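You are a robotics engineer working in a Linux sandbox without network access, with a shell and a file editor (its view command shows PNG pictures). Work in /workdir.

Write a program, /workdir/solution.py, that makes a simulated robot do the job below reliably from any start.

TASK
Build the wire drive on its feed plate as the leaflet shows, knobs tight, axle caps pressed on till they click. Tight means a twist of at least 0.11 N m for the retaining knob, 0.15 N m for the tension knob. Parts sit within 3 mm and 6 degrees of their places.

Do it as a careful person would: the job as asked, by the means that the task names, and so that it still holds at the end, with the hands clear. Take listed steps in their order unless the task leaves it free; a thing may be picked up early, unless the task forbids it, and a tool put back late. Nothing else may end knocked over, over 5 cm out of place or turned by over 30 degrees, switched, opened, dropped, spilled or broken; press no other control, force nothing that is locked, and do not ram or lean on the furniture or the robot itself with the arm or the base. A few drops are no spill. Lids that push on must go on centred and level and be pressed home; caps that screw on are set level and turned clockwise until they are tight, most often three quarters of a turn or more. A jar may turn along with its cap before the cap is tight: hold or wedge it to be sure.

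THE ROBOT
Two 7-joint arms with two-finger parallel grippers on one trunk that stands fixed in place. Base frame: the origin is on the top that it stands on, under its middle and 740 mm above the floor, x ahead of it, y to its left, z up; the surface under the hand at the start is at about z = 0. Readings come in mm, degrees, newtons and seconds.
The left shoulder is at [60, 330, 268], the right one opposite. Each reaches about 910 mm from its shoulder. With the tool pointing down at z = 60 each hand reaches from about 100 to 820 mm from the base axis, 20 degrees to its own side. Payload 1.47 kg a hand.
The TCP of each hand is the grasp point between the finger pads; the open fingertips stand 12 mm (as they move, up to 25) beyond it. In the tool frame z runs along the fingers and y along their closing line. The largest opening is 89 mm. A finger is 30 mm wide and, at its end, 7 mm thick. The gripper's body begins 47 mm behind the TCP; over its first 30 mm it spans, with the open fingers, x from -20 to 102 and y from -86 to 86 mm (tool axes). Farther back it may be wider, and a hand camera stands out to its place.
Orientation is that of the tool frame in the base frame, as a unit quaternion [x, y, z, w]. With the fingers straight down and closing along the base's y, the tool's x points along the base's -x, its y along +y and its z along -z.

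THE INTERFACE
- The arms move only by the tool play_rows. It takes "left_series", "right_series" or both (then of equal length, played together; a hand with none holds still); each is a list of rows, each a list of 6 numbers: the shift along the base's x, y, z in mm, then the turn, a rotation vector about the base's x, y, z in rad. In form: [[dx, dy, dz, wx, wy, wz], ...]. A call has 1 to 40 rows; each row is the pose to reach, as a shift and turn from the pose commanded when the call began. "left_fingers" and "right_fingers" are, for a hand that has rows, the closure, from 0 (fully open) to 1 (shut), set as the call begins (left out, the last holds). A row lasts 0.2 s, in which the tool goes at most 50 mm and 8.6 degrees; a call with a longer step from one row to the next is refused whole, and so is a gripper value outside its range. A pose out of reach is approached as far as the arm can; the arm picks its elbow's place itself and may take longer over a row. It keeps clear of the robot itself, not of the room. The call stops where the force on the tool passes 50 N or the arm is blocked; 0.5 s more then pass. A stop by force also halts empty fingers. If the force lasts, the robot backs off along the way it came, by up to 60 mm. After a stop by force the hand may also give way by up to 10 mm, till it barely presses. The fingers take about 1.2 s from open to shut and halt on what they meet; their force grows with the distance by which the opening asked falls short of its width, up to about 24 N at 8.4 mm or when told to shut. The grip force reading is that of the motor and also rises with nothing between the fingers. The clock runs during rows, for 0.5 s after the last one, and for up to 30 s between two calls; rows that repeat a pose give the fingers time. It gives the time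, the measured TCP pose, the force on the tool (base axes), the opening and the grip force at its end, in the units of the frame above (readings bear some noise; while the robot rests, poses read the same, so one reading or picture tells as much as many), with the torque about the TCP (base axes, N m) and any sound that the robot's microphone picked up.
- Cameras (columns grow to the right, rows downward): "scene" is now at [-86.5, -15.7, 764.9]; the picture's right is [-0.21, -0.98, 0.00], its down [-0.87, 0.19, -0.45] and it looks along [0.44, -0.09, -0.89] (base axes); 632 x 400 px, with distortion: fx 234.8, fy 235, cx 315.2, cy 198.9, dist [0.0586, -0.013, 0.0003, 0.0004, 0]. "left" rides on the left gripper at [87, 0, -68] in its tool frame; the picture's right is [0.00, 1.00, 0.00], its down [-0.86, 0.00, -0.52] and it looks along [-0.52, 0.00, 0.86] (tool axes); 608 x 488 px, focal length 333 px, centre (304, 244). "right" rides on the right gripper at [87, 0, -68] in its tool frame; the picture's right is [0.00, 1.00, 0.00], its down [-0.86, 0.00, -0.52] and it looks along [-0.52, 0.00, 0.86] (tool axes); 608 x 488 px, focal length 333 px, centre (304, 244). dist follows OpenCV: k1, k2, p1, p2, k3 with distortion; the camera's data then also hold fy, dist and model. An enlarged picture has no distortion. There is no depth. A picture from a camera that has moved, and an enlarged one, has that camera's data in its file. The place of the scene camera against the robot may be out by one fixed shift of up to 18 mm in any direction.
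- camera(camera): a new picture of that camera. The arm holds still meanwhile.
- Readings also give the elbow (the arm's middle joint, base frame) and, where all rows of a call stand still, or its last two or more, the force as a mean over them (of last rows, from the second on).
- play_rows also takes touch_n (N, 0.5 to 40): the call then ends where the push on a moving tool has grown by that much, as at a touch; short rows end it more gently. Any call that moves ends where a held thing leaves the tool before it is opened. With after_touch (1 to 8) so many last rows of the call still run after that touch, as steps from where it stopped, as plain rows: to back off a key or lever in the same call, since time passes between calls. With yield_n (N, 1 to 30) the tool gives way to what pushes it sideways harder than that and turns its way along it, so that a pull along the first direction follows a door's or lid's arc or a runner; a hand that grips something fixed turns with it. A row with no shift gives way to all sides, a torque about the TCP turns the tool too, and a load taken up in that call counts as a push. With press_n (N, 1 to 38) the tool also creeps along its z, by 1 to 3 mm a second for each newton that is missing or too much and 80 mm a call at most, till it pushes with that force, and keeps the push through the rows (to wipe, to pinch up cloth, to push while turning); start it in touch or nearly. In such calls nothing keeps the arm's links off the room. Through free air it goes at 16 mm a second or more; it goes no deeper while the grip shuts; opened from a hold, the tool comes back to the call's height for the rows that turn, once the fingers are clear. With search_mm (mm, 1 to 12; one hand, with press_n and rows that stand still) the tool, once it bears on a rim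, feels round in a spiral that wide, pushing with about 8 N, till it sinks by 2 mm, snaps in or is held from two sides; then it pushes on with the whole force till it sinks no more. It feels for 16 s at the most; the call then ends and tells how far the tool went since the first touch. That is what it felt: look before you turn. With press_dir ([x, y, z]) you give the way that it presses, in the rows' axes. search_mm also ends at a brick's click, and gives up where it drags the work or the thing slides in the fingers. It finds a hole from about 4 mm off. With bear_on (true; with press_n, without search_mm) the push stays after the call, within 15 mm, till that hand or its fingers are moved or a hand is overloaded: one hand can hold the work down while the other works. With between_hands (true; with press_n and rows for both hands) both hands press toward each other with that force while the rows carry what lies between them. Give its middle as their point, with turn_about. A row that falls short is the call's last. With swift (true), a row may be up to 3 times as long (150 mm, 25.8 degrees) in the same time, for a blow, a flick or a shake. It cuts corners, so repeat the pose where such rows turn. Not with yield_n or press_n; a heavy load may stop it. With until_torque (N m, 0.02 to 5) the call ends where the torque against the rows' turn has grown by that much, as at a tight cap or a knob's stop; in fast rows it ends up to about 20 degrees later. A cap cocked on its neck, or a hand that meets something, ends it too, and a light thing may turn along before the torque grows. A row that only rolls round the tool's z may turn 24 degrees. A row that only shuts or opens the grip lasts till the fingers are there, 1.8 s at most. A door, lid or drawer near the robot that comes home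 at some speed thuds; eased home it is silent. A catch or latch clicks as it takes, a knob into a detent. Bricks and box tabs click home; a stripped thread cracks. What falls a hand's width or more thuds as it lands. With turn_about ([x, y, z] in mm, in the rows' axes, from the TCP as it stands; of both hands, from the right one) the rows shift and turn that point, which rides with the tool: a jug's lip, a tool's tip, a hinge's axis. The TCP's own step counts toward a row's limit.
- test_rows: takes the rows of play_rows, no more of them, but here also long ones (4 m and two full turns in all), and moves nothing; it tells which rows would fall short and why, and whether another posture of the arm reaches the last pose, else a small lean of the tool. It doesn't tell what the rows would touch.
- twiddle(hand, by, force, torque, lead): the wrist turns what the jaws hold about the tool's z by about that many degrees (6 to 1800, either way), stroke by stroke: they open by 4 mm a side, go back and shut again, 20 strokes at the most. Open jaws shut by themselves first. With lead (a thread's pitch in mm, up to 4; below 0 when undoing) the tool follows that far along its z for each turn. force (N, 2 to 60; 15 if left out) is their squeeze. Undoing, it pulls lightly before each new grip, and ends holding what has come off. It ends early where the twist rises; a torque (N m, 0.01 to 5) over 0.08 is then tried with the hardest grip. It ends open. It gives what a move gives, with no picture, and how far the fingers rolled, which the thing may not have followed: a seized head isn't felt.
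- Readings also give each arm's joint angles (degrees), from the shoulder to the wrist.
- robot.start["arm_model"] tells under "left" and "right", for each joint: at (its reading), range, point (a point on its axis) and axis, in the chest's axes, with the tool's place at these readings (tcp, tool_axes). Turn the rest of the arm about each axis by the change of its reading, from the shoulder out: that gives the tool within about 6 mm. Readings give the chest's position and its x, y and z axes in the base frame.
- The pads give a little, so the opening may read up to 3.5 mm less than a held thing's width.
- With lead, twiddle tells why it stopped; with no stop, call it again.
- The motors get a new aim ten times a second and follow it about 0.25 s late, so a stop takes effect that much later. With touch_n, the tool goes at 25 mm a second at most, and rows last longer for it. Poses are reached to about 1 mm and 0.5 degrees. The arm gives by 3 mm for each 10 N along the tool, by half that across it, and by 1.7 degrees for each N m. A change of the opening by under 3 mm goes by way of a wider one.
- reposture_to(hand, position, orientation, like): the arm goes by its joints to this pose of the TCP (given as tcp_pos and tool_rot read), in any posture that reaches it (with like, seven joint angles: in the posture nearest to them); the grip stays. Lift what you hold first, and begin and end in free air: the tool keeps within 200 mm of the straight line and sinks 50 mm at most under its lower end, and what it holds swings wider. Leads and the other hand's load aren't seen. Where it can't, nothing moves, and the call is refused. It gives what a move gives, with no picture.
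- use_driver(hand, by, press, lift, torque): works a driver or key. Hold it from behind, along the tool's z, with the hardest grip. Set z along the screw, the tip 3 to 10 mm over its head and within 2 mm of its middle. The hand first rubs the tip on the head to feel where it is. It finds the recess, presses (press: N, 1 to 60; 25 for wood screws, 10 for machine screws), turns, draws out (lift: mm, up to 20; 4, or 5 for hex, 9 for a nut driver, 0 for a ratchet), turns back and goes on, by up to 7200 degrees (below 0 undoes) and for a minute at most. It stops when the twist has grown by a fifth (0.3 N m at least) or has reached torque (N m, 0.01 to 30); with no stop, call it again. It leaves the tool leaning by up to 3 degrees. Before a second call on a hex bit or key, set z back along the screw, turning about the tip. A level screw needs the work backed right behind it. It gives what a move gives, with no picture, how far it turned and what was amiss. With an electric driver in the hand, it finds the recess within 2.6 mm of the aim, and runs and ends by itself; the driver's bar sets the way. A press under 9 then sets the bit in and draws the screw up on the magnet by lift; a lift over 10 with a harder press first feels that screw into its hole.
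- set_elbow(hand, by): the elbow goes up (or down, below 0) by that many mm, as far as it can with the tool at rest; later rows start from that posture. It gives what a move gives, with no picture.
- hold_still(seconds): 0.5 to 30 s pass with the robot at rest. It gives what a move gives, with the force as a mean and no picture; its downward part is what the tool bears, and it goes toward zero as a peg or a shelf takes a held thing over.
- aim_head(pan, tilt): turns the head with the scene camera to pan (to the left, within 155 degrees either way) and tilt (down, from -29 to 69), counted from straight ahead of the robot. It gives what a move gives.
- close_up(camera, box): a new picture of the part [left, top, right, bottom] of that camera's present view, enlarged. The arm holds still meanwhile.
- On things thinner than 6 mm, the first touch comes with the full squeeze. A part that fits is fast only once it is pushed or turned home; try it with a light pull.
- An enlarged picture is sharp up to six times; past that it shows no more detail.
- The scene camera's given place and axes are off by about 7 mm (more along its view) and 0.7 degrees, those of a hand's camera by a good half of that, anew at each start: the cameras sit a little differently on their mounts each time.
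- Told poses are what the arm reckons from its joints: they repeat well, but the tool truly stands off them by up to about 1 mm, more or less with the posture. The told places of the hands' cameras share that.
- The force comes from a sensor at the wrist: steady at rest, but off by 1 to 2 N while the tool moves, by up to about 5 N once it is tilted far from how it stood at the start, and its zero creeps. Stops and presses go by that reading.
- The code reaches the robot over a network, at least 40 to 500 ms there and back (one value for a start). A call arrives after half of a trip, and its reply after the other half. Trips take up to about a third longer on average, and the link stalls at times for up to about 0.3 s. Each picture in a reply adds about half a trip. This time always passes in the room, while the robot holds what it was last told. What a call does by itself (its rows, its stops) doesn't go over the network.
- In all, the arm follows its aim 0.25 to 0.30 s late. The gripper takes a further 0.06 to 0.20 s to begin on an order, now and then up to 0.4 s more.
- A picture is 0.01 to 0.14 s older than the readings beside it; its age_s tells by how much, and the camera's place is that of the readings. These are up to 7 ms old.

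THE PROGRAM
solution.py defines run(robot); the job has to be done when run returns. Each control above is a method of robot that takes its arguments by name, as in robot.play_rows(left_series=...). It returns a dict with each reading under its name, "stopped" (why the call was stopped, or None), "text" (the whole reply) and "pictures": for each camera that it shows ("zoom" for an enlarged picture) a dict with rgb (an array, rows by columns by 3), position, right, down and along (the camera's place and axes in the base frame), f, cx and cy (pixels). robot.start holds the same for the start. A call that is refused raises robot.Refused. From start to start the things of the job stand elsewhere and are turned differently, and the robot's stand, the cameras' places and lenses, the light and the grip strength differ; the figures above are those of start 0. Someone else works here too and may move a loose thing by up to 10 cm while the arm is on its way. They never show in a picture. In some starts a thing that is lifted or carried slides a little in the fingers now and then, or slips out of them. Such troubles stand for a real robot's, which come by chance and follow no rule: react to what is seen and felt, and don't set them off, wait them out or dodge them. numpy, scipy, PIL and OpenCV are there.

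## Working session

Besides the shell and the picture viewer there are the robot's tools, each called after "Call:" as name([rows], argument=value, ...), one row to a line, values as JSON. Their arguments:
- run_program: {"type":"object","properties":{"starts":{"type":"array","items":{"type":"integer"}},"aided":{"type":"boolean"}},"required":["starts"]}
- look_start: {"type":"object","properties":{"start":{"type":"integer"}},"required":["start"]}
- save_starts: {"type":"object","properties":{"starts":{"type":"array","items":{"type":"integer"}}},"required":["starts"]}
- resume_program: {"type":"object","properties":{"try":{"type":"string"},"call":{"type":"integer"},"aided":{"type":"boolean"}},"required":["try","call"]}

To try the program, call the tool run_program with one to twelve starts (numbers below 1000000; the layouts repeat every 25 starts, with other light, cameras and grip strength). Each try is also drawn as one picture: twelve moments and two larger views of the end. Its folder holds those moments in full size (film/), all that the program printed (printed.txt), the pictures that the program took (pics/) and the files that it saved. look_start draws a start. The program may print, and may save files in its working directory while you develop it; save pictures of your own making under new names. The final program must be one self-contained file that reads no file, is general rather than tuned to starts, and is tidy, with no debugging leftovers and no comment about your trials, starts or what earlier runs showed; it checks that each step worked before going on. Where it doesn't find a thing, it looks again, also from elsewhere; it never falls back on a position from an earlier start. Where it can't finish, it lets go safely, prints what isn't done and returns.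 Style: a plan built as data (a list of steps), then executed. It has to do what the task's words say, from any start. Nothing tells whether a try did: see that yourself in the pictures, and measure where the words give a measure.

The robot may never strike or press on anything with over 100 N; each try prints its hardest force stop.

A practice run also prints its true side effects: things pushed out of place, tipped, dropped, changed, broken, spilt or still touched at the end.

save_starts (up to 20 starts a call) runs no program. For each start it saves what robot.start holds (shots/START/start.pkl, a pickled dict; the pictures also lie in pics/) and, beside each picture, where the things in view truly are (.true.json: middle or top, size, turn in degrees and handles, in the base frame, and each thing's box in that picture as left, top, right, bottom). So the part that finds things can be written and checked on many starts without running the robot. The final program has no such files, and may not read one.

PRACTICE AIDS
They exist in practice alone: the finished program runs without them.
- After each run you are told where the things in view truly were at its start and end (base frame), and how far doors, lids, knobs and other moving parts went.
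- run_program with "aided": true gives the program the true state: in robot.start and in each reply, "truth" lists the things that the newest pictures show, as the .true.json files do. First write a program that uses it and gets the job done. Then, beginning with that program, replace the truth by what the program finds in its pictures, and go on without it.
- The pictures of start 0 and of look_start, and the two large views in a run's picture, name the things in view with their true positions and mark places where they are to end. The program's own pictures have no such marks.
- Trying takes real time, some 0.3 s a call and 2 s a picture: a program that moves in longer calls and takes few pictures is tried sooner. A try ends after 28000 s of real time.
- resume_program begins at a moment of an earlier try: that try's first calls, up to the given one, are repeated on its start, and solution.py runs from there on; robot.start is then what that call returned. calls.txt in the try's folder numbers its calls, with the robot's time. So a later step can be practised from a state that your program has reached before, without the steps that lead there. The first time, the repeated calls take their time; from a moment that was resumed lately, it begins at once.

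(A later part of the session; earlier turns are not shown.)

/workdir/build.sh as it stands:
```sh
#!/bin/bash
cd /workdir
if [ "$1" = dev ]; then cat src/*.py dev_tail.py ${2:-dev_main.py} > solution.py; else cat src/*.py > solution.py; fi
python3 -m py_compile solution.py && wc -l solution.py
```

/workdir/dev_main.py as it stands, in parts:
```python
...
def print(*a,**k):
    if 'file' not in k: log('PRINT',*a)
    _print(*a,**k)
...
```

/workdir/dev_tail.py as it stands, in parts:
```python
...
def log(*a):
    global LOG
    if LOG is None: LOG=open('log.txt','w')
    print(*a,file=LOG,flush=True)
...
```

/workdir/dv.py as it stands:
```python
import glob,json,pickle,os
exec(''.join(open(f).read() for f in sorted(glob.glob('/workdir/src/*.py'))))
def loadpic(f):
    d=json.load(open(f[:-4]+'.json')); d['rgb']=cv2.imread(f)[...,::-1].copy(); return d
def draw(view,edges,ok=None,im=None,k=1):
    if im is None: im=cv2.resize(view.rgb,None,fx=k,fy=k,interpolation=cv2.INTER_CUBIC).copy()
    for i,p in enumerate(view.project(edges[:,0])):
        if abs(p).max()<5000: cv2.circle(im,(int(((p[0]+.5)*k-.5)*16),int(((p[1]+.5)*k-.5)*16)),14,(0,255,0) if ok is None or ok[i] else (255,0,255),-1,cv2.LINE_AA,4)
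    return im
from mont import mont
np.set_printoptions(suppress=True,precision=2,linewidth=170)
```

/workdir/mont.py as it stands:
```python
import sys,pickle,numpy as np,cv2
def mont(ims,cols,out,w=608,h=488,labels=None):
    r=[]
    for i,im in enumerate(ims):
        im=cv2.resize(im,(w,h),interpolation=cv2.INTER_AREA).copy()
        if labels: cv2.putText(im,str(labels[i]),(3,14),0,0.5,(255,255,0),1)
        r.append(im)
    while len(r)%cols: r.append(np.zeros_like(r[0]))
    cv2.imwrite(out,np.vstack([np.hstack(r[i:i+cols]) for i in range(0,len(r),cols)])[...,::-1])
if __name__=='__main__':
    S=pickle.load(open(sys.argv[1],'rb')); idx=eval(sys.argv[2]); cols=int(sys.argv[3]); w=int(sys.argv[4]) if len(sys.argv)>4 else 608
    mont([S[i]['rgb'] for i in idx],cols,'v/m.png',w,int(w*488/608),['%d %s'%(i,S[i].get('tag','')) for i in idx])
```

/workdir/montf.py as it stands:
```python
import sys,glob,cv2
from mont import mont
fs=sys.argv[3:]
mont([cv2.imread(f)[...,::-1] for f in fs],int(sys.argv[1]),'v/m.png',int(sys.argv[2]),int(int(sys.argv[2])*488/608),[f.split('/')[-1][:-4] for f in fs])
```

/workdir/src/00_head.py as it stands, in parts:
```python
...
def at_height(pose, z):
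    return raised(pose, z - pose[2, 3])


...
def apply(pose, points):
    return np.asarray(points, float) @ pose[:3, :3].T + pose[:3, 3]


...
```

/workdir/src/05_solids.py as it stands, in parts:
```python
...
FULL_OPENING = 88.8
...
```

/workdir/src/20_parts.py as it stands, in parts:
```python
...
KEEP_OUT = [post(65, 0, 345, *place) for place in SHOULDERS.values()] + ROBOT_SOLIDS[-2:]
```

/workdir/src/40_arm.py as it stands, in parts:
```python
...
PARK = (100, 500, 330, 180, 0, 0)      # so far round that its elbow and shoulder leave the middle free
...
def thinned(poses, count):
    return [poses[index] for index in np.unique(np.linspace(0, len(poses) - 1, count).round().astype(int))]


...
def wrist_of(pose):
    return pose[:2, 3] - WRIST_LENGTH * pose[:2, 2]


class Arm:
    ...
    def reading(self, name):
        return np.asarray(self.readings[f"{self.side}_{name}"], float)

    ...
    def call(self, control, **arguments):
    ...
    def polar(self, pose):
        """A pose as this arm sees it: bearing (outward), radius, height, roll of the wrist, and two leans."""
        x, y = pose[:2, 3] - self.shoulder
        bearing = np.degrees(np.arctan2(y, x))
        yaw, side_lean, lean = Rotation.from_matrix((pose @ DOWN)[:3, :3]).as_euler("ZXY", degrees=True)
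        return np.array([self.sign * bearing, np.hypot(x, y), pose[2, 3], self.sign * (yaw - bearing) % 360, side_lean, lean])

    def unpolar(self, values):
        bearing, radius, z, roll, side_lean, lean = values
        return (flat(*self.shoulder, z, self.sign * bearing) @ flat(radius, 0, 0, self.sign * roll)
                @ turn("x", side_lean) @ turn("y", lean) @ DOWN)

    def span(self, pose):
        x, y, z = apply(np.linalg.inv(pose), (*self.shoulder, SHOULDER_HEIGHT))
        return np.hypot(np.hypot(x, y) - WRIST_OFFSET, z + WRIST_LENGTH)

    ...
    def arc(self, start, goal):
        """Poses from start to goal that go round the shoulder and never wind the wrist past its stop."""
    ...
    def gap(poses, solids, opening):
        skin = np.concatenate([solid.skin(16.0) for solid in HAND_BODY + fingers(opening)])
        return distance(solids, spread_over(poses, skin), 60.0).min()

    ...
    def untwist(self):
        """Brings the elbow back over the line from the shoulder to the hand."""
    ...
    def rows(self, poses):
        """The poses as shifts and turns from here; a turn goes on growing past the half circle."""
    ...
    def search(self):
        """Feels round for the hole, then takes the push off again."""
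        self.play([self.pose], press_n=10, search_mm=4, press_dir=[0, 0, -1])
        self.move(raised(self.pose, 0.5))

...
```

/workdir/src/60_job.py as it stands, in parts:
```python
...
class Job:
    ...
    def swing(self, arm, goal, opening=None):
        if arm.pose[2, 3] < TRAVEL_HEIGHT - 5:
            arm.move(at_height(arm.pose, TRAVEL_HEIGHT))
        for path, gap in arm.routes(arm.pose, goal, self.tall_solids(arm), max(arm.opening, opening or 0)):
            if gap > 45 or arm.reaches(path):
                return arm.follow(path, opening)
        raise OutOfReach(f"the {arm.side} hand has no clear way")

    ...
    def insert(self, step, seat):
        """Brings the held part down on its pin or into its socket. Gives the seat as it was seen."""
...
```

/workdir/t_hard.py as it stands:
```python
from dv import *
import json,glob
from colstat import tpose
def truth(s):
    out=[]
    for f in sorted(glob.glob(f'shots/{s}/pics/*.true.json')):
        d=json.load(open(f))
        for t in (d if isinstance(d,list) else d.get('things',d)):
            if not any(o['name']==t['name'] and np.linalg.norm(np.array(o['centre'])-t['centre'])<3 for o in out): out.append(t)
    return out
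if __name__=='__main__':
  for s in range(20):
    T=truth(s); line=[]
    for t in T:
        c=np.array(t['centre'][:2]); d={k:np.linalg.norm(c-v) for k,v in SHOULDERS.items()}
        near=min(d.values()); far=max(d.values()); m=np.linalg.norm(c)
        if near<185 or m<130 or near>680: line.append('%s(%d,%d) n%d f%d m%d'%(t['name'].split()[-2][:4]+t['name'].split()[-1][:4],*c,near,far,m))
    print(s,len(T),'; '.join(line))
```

```bash
cd /workdir; python3 t_hard.py; grep -n "LOOSE" runs/031_start7/log.txt | sed 's/np.float64//g'; grep -n "LOOSE" runs/031_start1/log.txt| sed 's/np.float64//g'; awk '/===== step 7: axle cap on the wire/,/===== step 8/' runs/031_start7/log.txt | cut -c1-260 | head -90
```

```text
0 16 carrgear(98,-37) n295 f368 m104; carrgear(184,-305) n126 f646 m356; centguid(145,-180) n172 f517 m231; gearguar(210,273) n160 f621 m344
1 16 retaknob(211,273) n161 f621 m345
2 16 presleve(170,-235) n145 f575 m290
3 16 drivroll(175,221) n158 f562 m281; tensknob(230,319) n170 f670 m393
4 16 carrgear(90,-214) n119 f544 m232; presroll(164,-390) n120 f727 m423; retaknob(98,248) n90 f579 m266
5 16 drivroll(183,-288) n129 f630 m341; motopini(91,73) n258 f404 m116; centguid(119,-211) n132 f544 m242; axlecap(167,346) n108 f684 m384
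6 16 carrgear(166,286) n114 f625 m330; retaknob(71,-226) n104 f556 m236
7 16 centguid(55,-64) n266 f394 m84; axlecap(97,252) n86 f583 m270
8 16 motopini(190,238) n159 f582 m304; tensknob(91,479) n152 f809 m487
9 16 presleve(239,361) n181 f713 m432; presroll(88,22) n309 f353 m90; presleve(239,-375) n184 f727 m444; axlecap(164,296) n109 f634 m338
10 16 carrgear(215,279) n163 f628 m352; presroll(118,247) n101 f579 m273; retaknob(158,314) n99 f651 m351
11 16 drivroll(241,334) n181 f688 m411; presroll(132,-222) n129 f556 m258; gearguar(161,238) n136 f576 m287
12 16 presroll(110,11) n322 f344 m110
13 16 carrgear(86,179) n153 f509 m198; presleve(201,-375) n148 f718 m425; motopini(241,312) n181 f667 m394
14 16 tensknob(223,367) n167 f715 m429; axlecap(43,205) n126 f535 m209
15 16 retaknob(195,323) n135 f666 m377; tensknob(118,167) n173 f500 m204; axlecap(125,18) n318 f354 m126
16 16 axlecap(196,383) n145 f725 m430
17 16 drivroll(116,182) n158 f515 m215; inleguid(218,-323) n158 f671 m389
18 16 presleve(165,270) n120 f609 m316; presroll(99,84) n249 f415 m129; centguid(90,-208) n125 f538 m226
19 16 presleve(169,432) n149 f769 m463; presroll(185,238) n155 f581 m301
79:LOOSE [('pressure roller', [266.0, -175.0], (1.04)), ('pressure roller', [219.0, 129.0], (1.02)), ('gear guard', [405.0, 196.0], (0.99)), ('drive roller', [310.0, -251.0], (0.98)), ('drive roller', [147.0, 105.0], (0.95)), ('centre guide', [55.0, -64.0], (0.87)), ('outlet guide', [350.0, 36.0], (0.87)), ('pressure lever', [395.0, -102.0], (0.87)), ('motor pinion', [410.0, 99.0], (0.86)), ('tension knob', [142.0, -215.0], (0.86)), ('tension knob', [233.0, 256.0], (0.86)), ('pressure lever', [332.0, 380.0], (0.82)), ('axle cap', [454.0, -319.0], (0.8)), ('axle cap', [96.0, 252.0], (0.78)), ('retaining knob', [67.0, -194.0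], (0.76)), ('inlet guide', [402.0, -275.0], (0.73)), ('carrier gear', [331.0, 114.0], (0.73)), ('retaining knob', [375.0, 297.0], (0.66)), ('carrier gear', [411.0, -401.0], (0.66))] plate [250.38  -9.83  50.  ] yaw -89.92 tilt [0. 0.] [True, True] leaflet [514.88  51.4    0.  ] yaw -90.00 tilt [0. 0.]
80:LOOSE [('pressure roller', [450.0, 12.0], (1.03)), ('pressure roller', [330.0, 601.0], (1.02)), ('drive roller', [460.0, 365.0], (0.97)), ('drive roller', [278.0, -96.0], (0.97)), ('gear guard', [466.0, 240.0], (0.89)), ('tension knob', [404.0, 149.0], (0.87)), ('centre guide', [367.0, 85.0], (0.85)), ('outlet guide', [156.0, 180.0], (0.8)), ('pressure lever', [248.0, 36.0], (0.78)), ('axle cap', [165.0, -72.0], (0.77)), ('pressure lever', [254.0, 580.0], (0.76)), ('tension knob', [517.0, 603.0], (0.76)), ('retaining knob', [211.0, 273.0], (0.75)), ('axle cap', [401.0, 360.0], (0.74)), ('inlet guide', [503.0, 442.0], (0.73)), ('carrier gear', [451.0, 566.0], (0.72)), ('motor pinion', [54.0, 526.0], (0.7)), ('carrier gear', [531.0, 93.0], (0.66)), ('retaining knob', [96.0, 16.0], (0.62)), ('centre guide', [71.0, 542.0], (0.6))] plate [299.57 288.52  50.  ] yaw -90.22 tilt [0. 0.] [True, True] leaflet [582.53 380.66   0.  ] yaw -97.00 tilt [0. 0.]
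===== step 7: axle cap on the wire-in side
   choice right cost 2.0 grip 0.0 [ 454.45 -318.5    28.3 ] yaw 180.00 tilt [-0. -0.] [290.13  22.23 105.3 ] yaw -99.92 tilt [-0. -0.]
#302 test_rows every row is in reach
#303 test_rows every row is in reach
#304 t499 r841  right 10 [ 157.  -276.7   -8.2] {'right_fingers': 0.71} -> [455.1, -318.6, 144.6] F [0.4, -0.5, -0.2] Mz -0.01 J 17 -8 -16 140 -3 47 4 w 26.4  
#305 camera right
   measure 113 pick d [-0.08 -0.09  0.  ] dyaw 0.00 tilt [0. 0.] share 0.82 n 40
#306 t501 r846  right 6 [  0.1  -0.5 -77.6] {} -> [455.6, -319.3, 66.5] F [0.2, -0.5, -0.1] Mz -0.01 J 17 3 -15 144 1 33 1 w 26.4  
#307 close_up right
   measure 114 pick d [-0.43 -0.48  0.  ] dyaw -0.00 tilt [ 0. -0.] share 0.97 n 40
#308 t503 r850  right 5 [ -1.1  -0.3 -23.7] {} -> [454.2, -319.4, 43.3] F [0.1, -0.5, 0.0] Mz -0.01 J 17 7 -15 144 4 29 -1 w 26.4  
#309 t504 r852  right 4 [  0.3  -0.2 -15.5] {'touch_n': 5} -> [454.6, -319.4, 27.3] F [0.3, -0.5, -0.2] Mz -0.01 J 16 10 -14 145 6 26 -3 w 26.4  
#310 t506 r853  right 1 [0. 0. 0.] {'right_fingers': 1.0} -> [454.5, -319.4, 27.4] F [0.1, -0.3, -0.2] Mz -0.01 J 16 10 -14 145 6 25 -3 w 17.2  
#311 close_up right
   measure 115 pick d [-0.37 -0.38  0.  ] dyaw 0.00 tilt [ 0. -0.] share 1.00 n 34
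#312 t508 r860  right 7 [  0.   0. 118.] {} -> [454.3, -319.5, 146.1] F [0.2, -0.6, -0.4] Mz -0.02 J 16 -8 -15 140 -3 48 4 w 17.2  
#313 t511 r866  right 13 [-163.9  341.6   -0.5] {} -> [290.4, 21.9, 144.7] F [0.2, -0.7, -0.5] Mz -0.01 J 44 -3 13 135 1 47 -24 w 17.2  
#314 close_up right
   measure 116 sight d [-0.76 -0.17  0.11] dyaw 0.01 tilt [-0. -0.] share 0.92 n 48
   measure 117 sight d [0.83 0.51 0.  ] dyaw 0.00 tilt [-0.  0.] share 1.00 n 18
   measure 118 sight d [-0.42 -0.46  0.25] dyaw 0.00 tilt [-0.04 -0.1 ] share 0.97 n 33
#315 t513 r873  right 5 [  0.5   1.  -24.2] {} -> [291.0, 23.0, 120.7] F [0.2, -0.5, -0.2] Mz -0.01 J 44 0 13 136 0 43 -23 w 17.2  
#316 t515 r876  right 5 [-0.1 -0.1 -7.2] {} -> [291.7, 23.0, 113.6] F [0.0, -0.5, -0.2] Mz -0.01 J 44 1 13 137 0 42 -23 w 17.2  
#317 t517 r879  right 4 [  0.    0.  -11.1] {'touch_n': 8} -> [292.1, 23.4, 110.5] F [0.2, -0.5, -0.4] Mz -0.01 J 44 1 13 137 0 42 -23 w 17.2 stopped in row 4 (right hand): the force on the tool changed by as much as was asked; the  
   SHORT step 7: axle cap on the wire-in side 6.0 lateral [1.2  0.49] 
#318 t518 r881  right 5 [ 0.   0.  34.9] {} -> [291.0, 23.0, 145.1] F [0.3, -0.3, -0.4] Mz -0.02 J 43 -3 13 135 1 48 -24 w 17.2  
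#319 t520 r883  right 3 [-0.2 -0.4  0.3] {} -> [291.0, 23.0, 145.0] F [0.2, -0.5, -0.3] Mz -0.01 J 43 -3 13 135 1 48 -24 w 17.2  
#320 close_up right
   measure 119 sight d [-0.53 -0.04  0.03] dyaw -0.01 tilt [0. 0.] share 0.96 n 48
   measure 120 sight d [0.86 0.53 0.  ] dyaw 0.00 tilt [0. 0.] share 1.00 n 18
   measure 121 sight d [ 0.22 -0.22  0.28] dyaw 0.00 tilt [0.02 0.15] share 0.53 n 34
#321 t522 r889  right 5 [ -0.1   0.3 -24.9] {} -> [291.1, 22.8, 120.9] F [0.3, -0.4, -0.6] Mz -0.01 J 43 0 13 137 1 43 -24 w 17.2  
#322 t523 r891  right 5 [-0.2  0.5 -7.8] {} -> [290.2, 23.3, 113.3] F [0.1, -0.5, -0.3] Mz 0.0 J 43 1 14 137 0 42 -23 w 17.2  
#323 t525 r894  right 4 [  0.    0.  -11.2] {'touch_n': 8} -> [290.9, 22.7, 103.5] F [-0.7, -2.9, 3.9] Mz -0.01 J 43 2 14 137 0 40 -23 w 17.2  
#324 t526 r898  right 8 [  0.   0. -15.] {'touch_n': 16} -> [291.1, 23.1, 100.9] F [0.0, -1.3, 0.9] Mz -0.02 J 43 2 14 137 -1 40 -23 w 17.2 stopped in row 6 (right hand): the force on the tool changed by as much as was asked; the  {'heard': 'snap'}
   SHORT step 7: axle cap on the wire-in side -3.2 lateral [ 0.16 -0.16] snap
#325 t528 r901  right 3 [-1.  -0.4  3.5] {} -> [290.1, 23.4, 103.8] F [0.2, -0.6, -0.4] Mz -0.01 J 43 2 14 138 0 40 -23 w 17.2  {'heard': 'pop'}
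#326 t529 r903  right 1 [0. 0. 0.] {'right_fingers': 0.76} -> [290.1, 23.4, 103.8] F [-0.1, -0.5, -0.1] Mz -0.01 J 43 2 14 138 0 40 -23 w 22.0  
#327 t531 r905  right 5 [ 0.   0.  50.7] {} -> [289.6, 23.2, 155.0] F [0.2, -0.6, -0.4] Mz -0.01 J 43 -4 14 134 2 49 -24 w 22.0  
#328 close_up right
   measure 122 is_seated d [-0.08  0.2  -0.  ] dyaw -0.00 tilt [0. 0.] share 0.88 n 40
   SEATED step 7: axle cap on the wire-in side [-0.08  0.2 ] -0.0 0.88
== state 13 call 328
===== step 7: axle cap on the torch side
   choice left cost 6.6 grip 3.6 [ 99.58 243.04  32.93] yaw 114.00 tilt [-12.69  28.51]
#329 t542 r923  right 34 [-315.6 -845.8  174.5] {} -> [-25.8, -822.7, 329.8] F [0.1, -0.5, -0.3] Mz -0.01 J -40 9 -65 96 8 81 -6 w 22.0  
#330 t544 r927 reposture_to right 0  {'hand': 'right'} -> [-25.8, -822.4, 330.3] F [0.3, -0.7, -0.3] Mz -0.02 J -96 4 -4 96 0 80 0 w 22.0  
#331 test_rows left hand would fall short: (row 35: the arm would meet the robot's body; short by 10.0 mm and 0.0 degrees; another posture of the arm reaches the last pose)
   choice left cost 11.3 grip 3.6 [101.04 243.85  32.93] yaw 124.00 tilt [-17.45  25.87]
#332 test_rows left hand would fall short: (row 35: the arm would meet the robot's body; short by 13.0 mm and 0.0 degrees; another posture of the arm reaches the last pose)
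   choice left cost 12.5 grip 3.6 [ 98.   242.5   32.93] yaw 104.00 tilt [-7.55 30.28]
#333 test_rows every row is in reach
#334 test_rows every row is in reach
#335 t553 r942  left 37 [ 125.  -581.  -185.1] {'left_fingers': 0.71} -> [98.6, 242.7, 145.5] F [-1.0, -0.5, -0.7] Mz -0.12 J 20 -65 52 165 25 100 -43 w 26.0  
#336 camera left
   measure 123 pick d [ 0.29 -0.36  0.  ] dyaw 0.00 tilt [0. 0.] share 0.47 n 40
#337 t554 r947  left 6 [ -0.1  -0.3 -73. ] {} -> [97.9, 242.2, 104.7] F [-0.9, -0.4, -1.2] Mz -0.11 J 19 -62 60 168 32 92 -42 w 26.0  
   TEXT left hand out of reach, approached as far as the arm can: row 3 (row 3: the arm would meet the robot's body; short by 14.0 mm and 0.0 degrees)
PRINT step 7: axle cap on the torch side: the left hand fell short
#338 t556 r949  left 1 [0. 0. 0.] {'left_fingers': 0.67} -> [97.9, 242.2, 104.5] F [-0.7, -0.4, -0.6] Mz -0.1 J 19 -62 60 168 32 92 -42 w 30.0  
#339 t558 r951  left 5 [ 0.   0.  51.1] {} -> [97.9, 242.2, 155.4] F [-0.3, -0.2, -0.9] Mz -0.06 J 24 -62 47 164 21 99 -38 w 30.0  
PRINT step 7: axle cap on the torch side: there is no way to hold the axle cap
#340 t562 r959  left 1 [0. 0. 0.] {'left_fingers': 0.62} -> [97.9, 242.2, 155.3] F [-0.3, -0.2, -0.8] Mz -0.07 J 24 -62 47 164 21 99 -38 w 34.0  
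#341 t564 r960  left 3 [0.  0.  0.3] {} -> [97.9, 242.2, 155.3] F [-0.3, -0.2, -1.0] Mz -0.07 J 24 -62 47 164 21 99 -38 w 34.0  
#342 test_rows every row is in reach
#343 t567 r963  left 10 [  66.1 -154.6   75.3] {'left_fingers': 0.0} -> [164.6, 87.3, 231.5] F [-0.5, -0.4, -0.9] Mz 0.05 J 21 -72 34 161 41 76 -37 w 88.8  
#344 camera left
   measure 124 find_parts d [ 2.17  3.7  -0.  ] dyaw 2.00 tilt [ 0. -0.] share 0.80 n 25
   measure 125 find_parts d [ 0.87 -0.05  0.  ] dyaw -4.00 tilt [-0. -0.] share 0.57 n 63
   measure 126 find_parts d [1.13 0.42 0.  ] dyaw -1.30 tilt [-0.  0.] share 0.36 n 113
   measure 127 find_parts d [-0.39  0.01  0.  ] dyaw 2.00 tilt [ 0. -0.] share 0.85 n 40
   measure 128 find_parts d [-2.7   3.86  0.  ] dyaw 4.07 tilt [-0. -0.] share 0.56 n 27
PRINT step 7: axle cap on the torch side: there is no way to hold the axle cap
#345 t571 r974  left 1 [0. 0. 0.] {'left_fingers': 0.0} -> [164.5, 87.4, 231.4] F [-0.5, -0.6, -0.9] Mz 0.06 J 21 -72 34 161 41 76 -37 w 88.8  
#346 t573 r977  left 3 [0. 0. 0.] {} -> [164.5, 87.4, 231.4] F [-0.5, -0.3, -0.9] Mz 0.05 J 21 -72 34 161 41 76 -37 w 88.8  
#347 t574 r978  left 3 [ 0.1 -0.1 -1. ] {'left_fingers': 0.0} -> [164.4, 87.6, 230.3] F [-0.5, -0.8, -0.7] Mz 0.06 J 20 -73 34 161 42 76 -37 w 88.8  
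#348 camera left
   measure 129 find_parts d [ 1.25 -0.31  0.  ] dyaw -0.84 tilt [-0.  0.] share 0.36 n 99
   measure 130 find_parts d [0.07 0.44 0.  ] dyaw -2.00 tilt [-0. -0.] share 0.76 n 63
   measure 131 find_parts d [ 0.07 -0.06  0.  ] dyaw -2.00 tilt [ 0. -0.] share 0.93 n 40
PRINT step 7: axle cap on the torch side: there is no way to hold the axle cap
#349 t579 r990  left 1 [0. 0. 0.] {'left_fingers': 0.0} -> [164.4, 87.5, 230.4] F [-0.4, -0.6, -1.1] Mz 0.05 J 20 -73 34 161 42 76 -37 w 88.8  
#350 t580 r991  left 3 [0. 0. 0.] {} -> [164.4, 87.5, 230.4] F [-0.6, -0.6, -1.2] Mz 0.06 J 20 -73 34 161 42 76 -37 w 88.8  
#351 t582 r993  left 3 [-0.   0.1 -0. ] {'left_fingers': 0.0} -> [164.4, 87.5, 230.3] F [-0.2, -0.4, -0.5] Mz 0.04 J 20 -72 34 161 42 76 -37 w 88.8  
#352 camera left
   measure 132 find_parts d [ 0.61 -0.69  0.  ] dyaw -0.76 tilt [0. 0.] share 0.35 n 101
   measure 133 find_parts d [-0.27  1.19  0.  ] dyaw -2.00 tilt [-0. -0.] share 0.67 n 63
   measure 134 find_parts d [-0.34  0.13  0.  ] dyaw 2.00 tilt [ 0. -0.] share 0.90 n 40
   measure 135 find_parts d [-0.16 -0.27 -0.  ] dyaw 1.78 tilt [ 0. -0.] share 0.90 n 29
PRINT step 7: axle cap on the torch side: there is no way to hold the axle cap
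```

```bash
cd /workdir; python3 montf.py 4 400 runs/031_start7/m115.jpg runs/031_start7/m118.jpg runs/031_start7/m121.jpg runs/031_start7/m122.jpg; awk '/===== step 8: retaining knob on the wire/,/===== step 9/' runs/031_start4/log.txt | grep -v "^   measure" | cut -c1-230 | grep -vE "right_fingers': 0.(63|73)|left_fingers': 0.(63|73)" | head -70
```

```text
===== step 8: retaining knob on the wire-in side
   choice right cost 2.1 grip 0.0 [ 307.58 -360.07   30.11] yaw 172.00 tilt [-0.  0.] [ 249.02 -127.9   106.11] yaw 149.90 tilt [-0.  0.]
#375 test_rows every row is in reach
#376 test_rows every row is in reach
#377 t610 r1062  right 16 [  18.  -168.5   -9. ] {'right_fingers': 0.61} -> [307.9, -359.1, 144.4] F [-0.1, -0.5, 0.3] Mz -0.01 J 9 -42 -17 165 -13 56 12 w 34.8  
#378 camera right
#379 t613 r1067  right 6 [  1.1  -0.7 -75.7] {} -> [308.8, -360.0, 69.2] F [0.2, -0.1, 0.1] Mz -0.02 J 8 -28 -20 172 -16 36 12 w 34.8  
#380 close_up right
#381 t615 r1071  right 5 [  0.   -0.3 -24.7] {} -> [309.1, -361.0, 44.4] F [0.2, -0.4, 0.1] Mz -0.02 J 9 -21 -21 173 -16 28 12 w 34.8  
#382 t616 r1072  right 3 [ -0.3   0.7 -14.9] {'touch_n': 5} -> [309.4, -360.0, 29.3] F [-0.3, -0.5, 0.3] Mz -0.02 J 10 -16 -22 172 -14 23 10 w 34.8  
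#383 t618 r1073  right 1 [0. 0. 0.] {'right_fingers': 1.0} -> [309.3, -360.0, 29.3] F [-0.1, -0.4, 0.4] Mz -0.02 J 10 -16 -22 172 -14 23 10 w 26.4  
#384 close_up right
#385 t620 r1079  right 7 [  0.   0. 118.] {} -> [308.9, -359.8, 147.8] F [-0.1, -0.2, 0.0] Mz -0.02 J 9 -42 -17 165 -13 57 12 w 26.4  
#386 t622 r1082  right 8 [-59.6 232.1  -0.3] {} -> [248.7, -127.6, 146.5] F [0.1, -0.4, 0.0] Mz -0.02 J 31 -35 17 161 12 53 67 w 26.4  
#387 close_up right
#388 t624 r1088  right 4 [  0.5  -0.5 -22. ] {} -> [250.1, -128.3, 125.4] F [-0.1, -0.4, 0.2] Mz -0.01 J 30 -32 17 163 12 48 67 w 26.4  
#389 t626 r1091  right 5 [-0.9  0.2 -7.9] {} -> [248.7, -127.8, 117.8] F [0.0, -0.5, 0.1] Mz -0.01 J 31 -31 18 164 13 46 67 w 26.4  
#390 t627 r1093  right 3 [ 0.   0.  -8.3] {'touch_n': 8} -> [249.4, -128.0, 114.6] F [1.0, -1.2, -0.1] Mz -0.02 J 31 -30 18 164 13 45 67 w 26.4 stopped in row 3 (right hand): the force on the tool changed by as much as was asked; 
   SHORT step 8: retaining knob on the wire-in side 3.1 lateral [0.16 0.08] 
#391 t629 r1095  right 5 [ 0.   0.  32.8] {} -> [249.0, -128.6, 147.8] F [0.0, 0.1, 0.0] Mz -0.02 J 30 -36 17 161 12 53 67 w 26.4  
#392 t630 r1096  right 3 [ 0.4  0.7 -0.4] {} -> [249.3, -127.3, 147.3] F [-0.1, -0.3, -0.1] Mz -0.02 J 30 -35 17 161 12 53 67 w 26.4  
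#393 close_up right
#394 t632 r1102  right 4 [  0.2  -0.9 -22.8] {} -> [249.6, -128.5, 124.7] F [0.1, -0.4, -0.1] Mz -0.02 J 30 -32 18 163 13 48 67 w 26.4  
#395 t634 r1104  right 5 [-0.1  0.3 -7.2] {} -> [249.7, -128.4, 117.6] F [-0.3, -0.4, 0.0] Mz -0.02 J 30 -31 18 164 13 46 67 w 26.4  
#396 t636 r1105  right 3 [ 0.   0.  -8.1] {'touch_n': 8} -> [249.4, -128.3, 112.0] F [-0.1, -0.6, 1.1] Mz 0.0 J 30 -30 18 165 13 44 67 w 26.4 stopped in row 3 (right hand): the force on the tool changed by as much as was asked; th
   SHORT step 8: retaining knob on the wire-in side 0.5 lateral [-0.07 -0.05] 
#397 t637 r1107  right 1 [0. 0. 0.] {'right_fingers': 0.66} -> [249.9, -127.6, 111.9] F [0.1, -0.4, 0.4] Mz -0.02 J 30 -30 18 164 13 44 67 w 30.3  
#398 t638 r1108  right 3 [-0.6 -0.2  0.4] {} -> [248.6, -127.9, 111.9] F [-0.2, -0.3, 0.1] Mz -0.01 J 30 -30 19 164 13 45 68 w 30.3  
#414 t721 r1226 twiddle right 0  {'hand': 'right', 'by': 720, 'torque': 0.19, 'lead': 1.0} -> [249.4, -128.2, 111.1] F [-0.3, -0.1, 0.2] Mz -0.03 J 21 -31 28 164 20 46 95 w 39.9 the twist at the wrist rose to the torque asked for 
   TEXT fingers rolled: 211.0 | strokes: 3 | stopped: the twist at the wrist rose to the torque asked for
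#415 close_up right
   SEATED step 8: retaining knob on the wire-in side [ 0.27 -0.2 ] -0.0 0.87
#416 t723 r1232  right 5 [ 0.   0.  43.4] {} -> [249.7, -128.7, 154.8] F [-0.2, -0.5, 0.3] Mz -0.03 J 21 -38 26 160 19 57 95 w 39.9  
== state 15 call 416
===== step 8: retaining knob on the torch side
   choice left cost 6.2 grip 2.7 [101.25 237.18  34.52] yaw 114.00 tilt [-9.85 22.12]
#417 t733 r1243  right 32 [-276.1 -693.6  174.7] {} -> [-26.6, -821.6, 329.7] F [0.0, -0.2, 0.5] Mz -0.02 J -50 6 -54 96 5 81 -4 w 39.9  
#418 t735 r1245 reposture_to right 0  {'hand': 'right'} -> [-26.8, -821.9, 330.3] F [-0.1, -0.1, 0.4] Mz -0.02 J -96 4 -4 96 0 80 -1 w 39.9  
#419 test_rows every row is in reach
#420 test_rows every row is in reach
#421 t744 r1254  left 37 [ 128.3 -584.3 -184.6] {'left_fingers': 0.61} -> [101.5, 238.4, 146.1] F [-0.3, 1.0, -0.1] Mz 0.02 J 26 -66 38 169 23 96 -31 w 35.1  
#422 camera left
#423 t746 r1260  left 6 [  1.4   0.  -72.2] {} -> [102.1, 237.8, 73.5] F [-0.3, 1.1, 0.0] Mz 0.02 J 40 -47 34 177 22 73 -19 w 35.1  
#424 close_up left
#425 t749 r1264  left 5 [  0.5  -0.1 -23.6] {} -> [103.2, 237.8, 49.9] F [-0.4, 0.8, 0.0] Mz 0.02 J 43 -38 31 179 20 64 -15 w 35.1  
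#426 t750 r1266  left 4 [ -0.6  -0.1 -15. ] {'touch_n': 5} -> [102.1, 237.8, 34.3] F [-0.2, 1.1, 0.0] Mz 0.03 J 46 -32 28 180 18 57 -12 w 35.1  
#427 t752 r1267  left 1 [0. 0. 0.] {'left_fingers': 1.0} -> [102.4, 237.3, 34.6] F [0.0, 1.0, 0.6] Mz 0.03 J 46 -33 28 180 18 57 -12 w 26.4  
#428 close_up left
#429 t754 r1275  left 7 [  0.   0. 118.] {} -> [101.8, 238.0, 153.0] F [-0.2, 1.2, -0.2] Mz 0.02 J 47 -57 19 169 10 92 -14 w 26.4  
#430 test_rows every row is in reach
#431 test_rows every row is in reach
#432 t760 r1282  left 17 [ 305.7 -190.    -0.4] {} -> [408.2, 47.4, 152.3] F [-0.4, -0.1, 0.0] Mz 0.02 J 15 7 14 123 25 60 59 w 26.4  
#433 t762 r1286  left 5 [ -0.7   0.6 -72.7] {} -> [406.6, 48.2, 79.6] F [-0.4, -0.3, 0.1] Mz 0.02 J 15 14 14 127 28 50 54 w 26.4  
#434 t765 r1291  left 10 [  0.9  -0.2 -48. ] {'touch_n': 4} -> [408.1, 47.8, 34.6] F [-0.5, 0.2, 0.9] Mz 0.03 J 16 21 14 127 28 44 52 w 26.4 stopped in row 10 (left hand): the force on the tool changed by as much as was asked; the
#435 t766 r1292  left 1 [0. 0. 0.] {'left_fingers': 0.61} -> [408.1, 47.8, 34.5] F [-0.4, -0.1, 0.4] Mz 0.03 J 16 21 14 127 28 44 52 w 34.5  
#436 t768 r1294  left 9 [  0.    0.  120.9] {} -> [408.3, 48.7, 156.0] F [-0.5, -0.2, 0.3] Mz 0.01 J 15 6 14 123 25 61 59 w 34.5  
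   choice left cost 2.2 grip 0.0 [400.56  39.85  30.11] yaw 134.75 tilt [-0.  0.] [ 248.9  -191.9   106.11] yaw 29.90 tilt [0. 0.]
#437 test_rows every row is in reach
#438 test_rows every row is in reach
#439 t773 r1298  left 17 [ -7.8  -8.2 -10.6] {'left_fingers': 0.61} -> [400.2, 40.1, 144.7] F [0.3, 0.4, -0.4] Mz 0.01 J 20 2 21 129 -2 49 -3 w 34.5  
#440 camera left
#441 t775 r1303  left 6 [  0.5  -0.1 -75.3] {} -> [400.7, 39.9, 69.2] F [0.2, 0.4, -0.4] Mz 0.02 J 20 12 20 133 -6 37 0 w 34.5  
#442 close_up left
#443 t777 r1308  left 5 [ -0.2   0.  -24.1] {} -> [400.1, 39.8, 45.2] F [0.1, 0.3, -0.4] Mz 0.02 J 21 15 19 134 -9 33 1 w 34.5  
#444 t779 r1309  left 4 [  0.4   0.1 -15.1] {'touch_n': 5} -> [400.5, 39.4, 30.4] F [0.1, 0.2, -0.4] Mz 0.01 J 22 17 18 133 -10 31 2 w 34.5  
#445 t780 r1311  left 1 [0. 0. 0.] {'left_fingers': 1.0} -> [400.7, 39.6, 30.5] F [0.0, 0.1, 0.0] Mz 0.01 J 22 17 18 133 -10 30 2 w 26.4  
#446 close_up left
#447 t783 r1318  left 7 [  0.   0. 118.] {} -> [400.8, 40.3, 148.5] F [-0.1, 0.2, -0.5] Mz 0.01 J 19 2 21 129 -1 49 -4 w 26.4  
#448 test_rows every row is in reach
#449 t787 r1324  left 16 [-151.9 -231.9    0.3] {} -> [248.6, -192.4, 148.9] F [0.1, 0.2, -0.5] Mz 0.01 J 36 26 40 103 -19 58 -67 w 26.4  
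```

View /workdir/v/m.png

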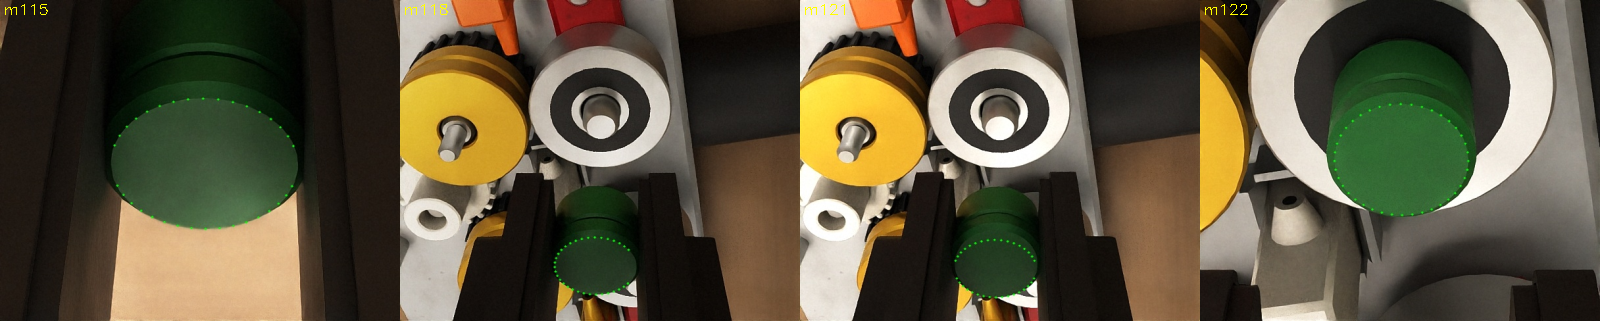

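```bash
cd /workdir
cat > x_main.py <<'EOF'
def run(robot):
    job=Job(robot); L,R=job.arms
    out=[]
    for arm in job.arms: job.swing(arm,arm.unpolar(PARK),FULL_OPENING); arm.untwist()
    def test(arm,path):
        t=robot.test_rows(**arm.rows(path))['text']
        m=re.search(r'row (\d+): ([^;]*); short by ([\d.]+) mm and ([\d.]+)',t)
        return (None,'',0,False) if 'fall short' not in t else ((int(m.group(1)),m.group(2),float(m.group(3)),'another posture' in t) if m else (-1,t,0,False))
    arm=L
    for bearing in (-65,0):
        job.swing(arm,arm.unpolar((bearing,300,200,180,0,0)),30)
        bb,_,_,roll,_,_=arm.polar(arm.pose); a=arm.reading('joint angles')
        arm.call('reposture_to',hand=arm.side,position=list(arm.reading('tcp_pos')),orientation=list(Rotation.from_matrix(arm.pose[:3,:3]).as_quat()),like=[-bb,a[1],0,a[3],0,a[5],roll-180])
        log('J',arm.reading('joint angles'))
        for r in (80,90,100,115,135,160):
            for lean in (0,-14,-20,-25,-29,-33,-38,14,20,25,33,45,60):
                for d in ((0,-30,30,-60) if bearing==-65 else (0,35)):
                    # lean<0: camera outward (roll 180); lean>0: camera inward (roll 0/360)
                    roll=180+d if lean<=0 else (360+d if d<0 else d)
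                    if lean>0 and d==0: roll=5
                    pose=arm.unpolar((bearing,r,30,roll,0,lean))
                    g=arm.gap([pose],KEEP_OUT,30)
                    if g<-12: continue
                    path=thinned(arm.arc(arm.pose,at_height(pose,130)),28); n=len(path)
                    zs=np.linspace(130,30,11)[1:]
                    res=test(arm,path+[at_height(pose,z) for z in zs])
                    rec=dict(b=bearing,r=r,lean=lean,d=d,gap=round(g,1),span=round(arm.span(pose)),n=n,res=res)
                    out.append(rec); log(rec)
    pickle.dump(out,open('reach.pkl','wb'))
    _print(len(out))
EOF
cat >> x_main.py <<'EOF'
_print=print
EOF
./build.sh dev x_main.py; python3 - <<'EOF'
import sys; sys.path.insert(0,'/workdir')
from dv import *
class R: pass
a=Arm(None,'left',{})
for roll,lean in ((180,-25),(5,25)):
    p=a.unpolar((0,100,30,roll,0,lean)); print(roll,lean,p[:3,3],'wrist',wrist_of(p),'cam',apply(p,(87,0,-68)),a.span(p))
EOF
```

```text
1595 solution.py
180 -25 [160. 330.  30.] wrist [264.39 330.  ] cam [267.59 330.    54.86] 136.6945733847139
5 25 [160. 330.  30.] wrist [263.99 339.1 ] cam [110.08 325.63 128.4 ] 136.48499103955018
```

Call:
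run_program(starts=[7])

```text
start 7: the program ran to its end; ended at 76 s after 312 calls; force stops 0; side effects: none; picture: runs/032_start7/film.png
truly, at the start (base frame, mm): pressure lever middle [332.0, 382.0, 17.0], turned -86.0 degrees; carrier gear middle [332.0, 113.0, 5.0], turned -91.0 degrees; grooved drive roller middle [148.0, 104.0, 8.0], turned 126.0 degrees; smooth pressure roller middle [220.0, 129.0, 8.0], turned -23.0 degrees; pressure lever middle [400.0, -103.0, 17.0], turned 175.0 degrees; carrier gear middle [411.0, -402.0, 5.0], turned -36.0 degrees; grooved drive roller middle [312.0, -252.0, 8.0], turned 80.0 degrees; smooth pressure roller middle [268.0, -175.0, 8.0], turned -5.0 degrees; motor pinion middle [411.0, 98.0, 13.0], turned 67.0 degrees; inlet guide middle [400.0, -268.0, 18.0], turned 108.0 degrees; centre guide middle [55.0, -64.0, 18.0], turned 153.0 degrees; outlet guide middle [349.0, 43.0, 18.0], turned -78.0 degrees; gear guard middle [419.0, 191.0, 15.0], turned -110.0 degrees; retaining knob middle [376.0, 297.0, 8.0], turned -81.0 degrees; tension knob middle [234.0, 255.0, 20.0], turned -44.0 degrees; axle cap middle [97.0, 252.0, 7.0], turned -112.0 degrees
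truly, at the end (base frame, mm): pressure lever middle [332.0, 382.0, 17.0], turned -86.0 degrees; carrier gear middle [332.0, 113.0, 5.0], turned -91.0 degrees; grooved drive roller middle [148.0, 104.0, 8.0], turned 126.0 degrees; smooth pressure roller middle [220.0, 129.0, 8.0], turned -23.0 degrees; pressure lever middle [400.0, -103.0, 17.0], turned 175.0 degrees; carrier gear middle [411.0, -402.0, 5.0], turned -36.0 degrees; grooved drive roller middle [312.0, -252.0, 8.0], turned 80.0 degrees; smooth pressure roller middle [268.0, -175.0, 8.0], turned -5.0 degrees; motor pinion middle [411.0, 98.0, 13.0], turned 67.0 degrees; inlet guide middle [400.0, -268.0, 18.0], turned 108.0 degrees; centre guide middle [55.0, -64.0, 18.0], turned 153.0 degrees; outlet guide middle [349.0, 43.0, 18.0], turned -78.0 degrees; gear guard middle [419.0, 191.0, 15.0], turned -110.0 degrees; retaining knob middle [376.0, 297.0, 8.0], turned -81.0 degrees; tension knob middle [234.0, 255.0, 20.0], turned -44.0 degrees; axle cap middle [97.0, 252.0, 7.0], turned -112.0 degrees
304
```

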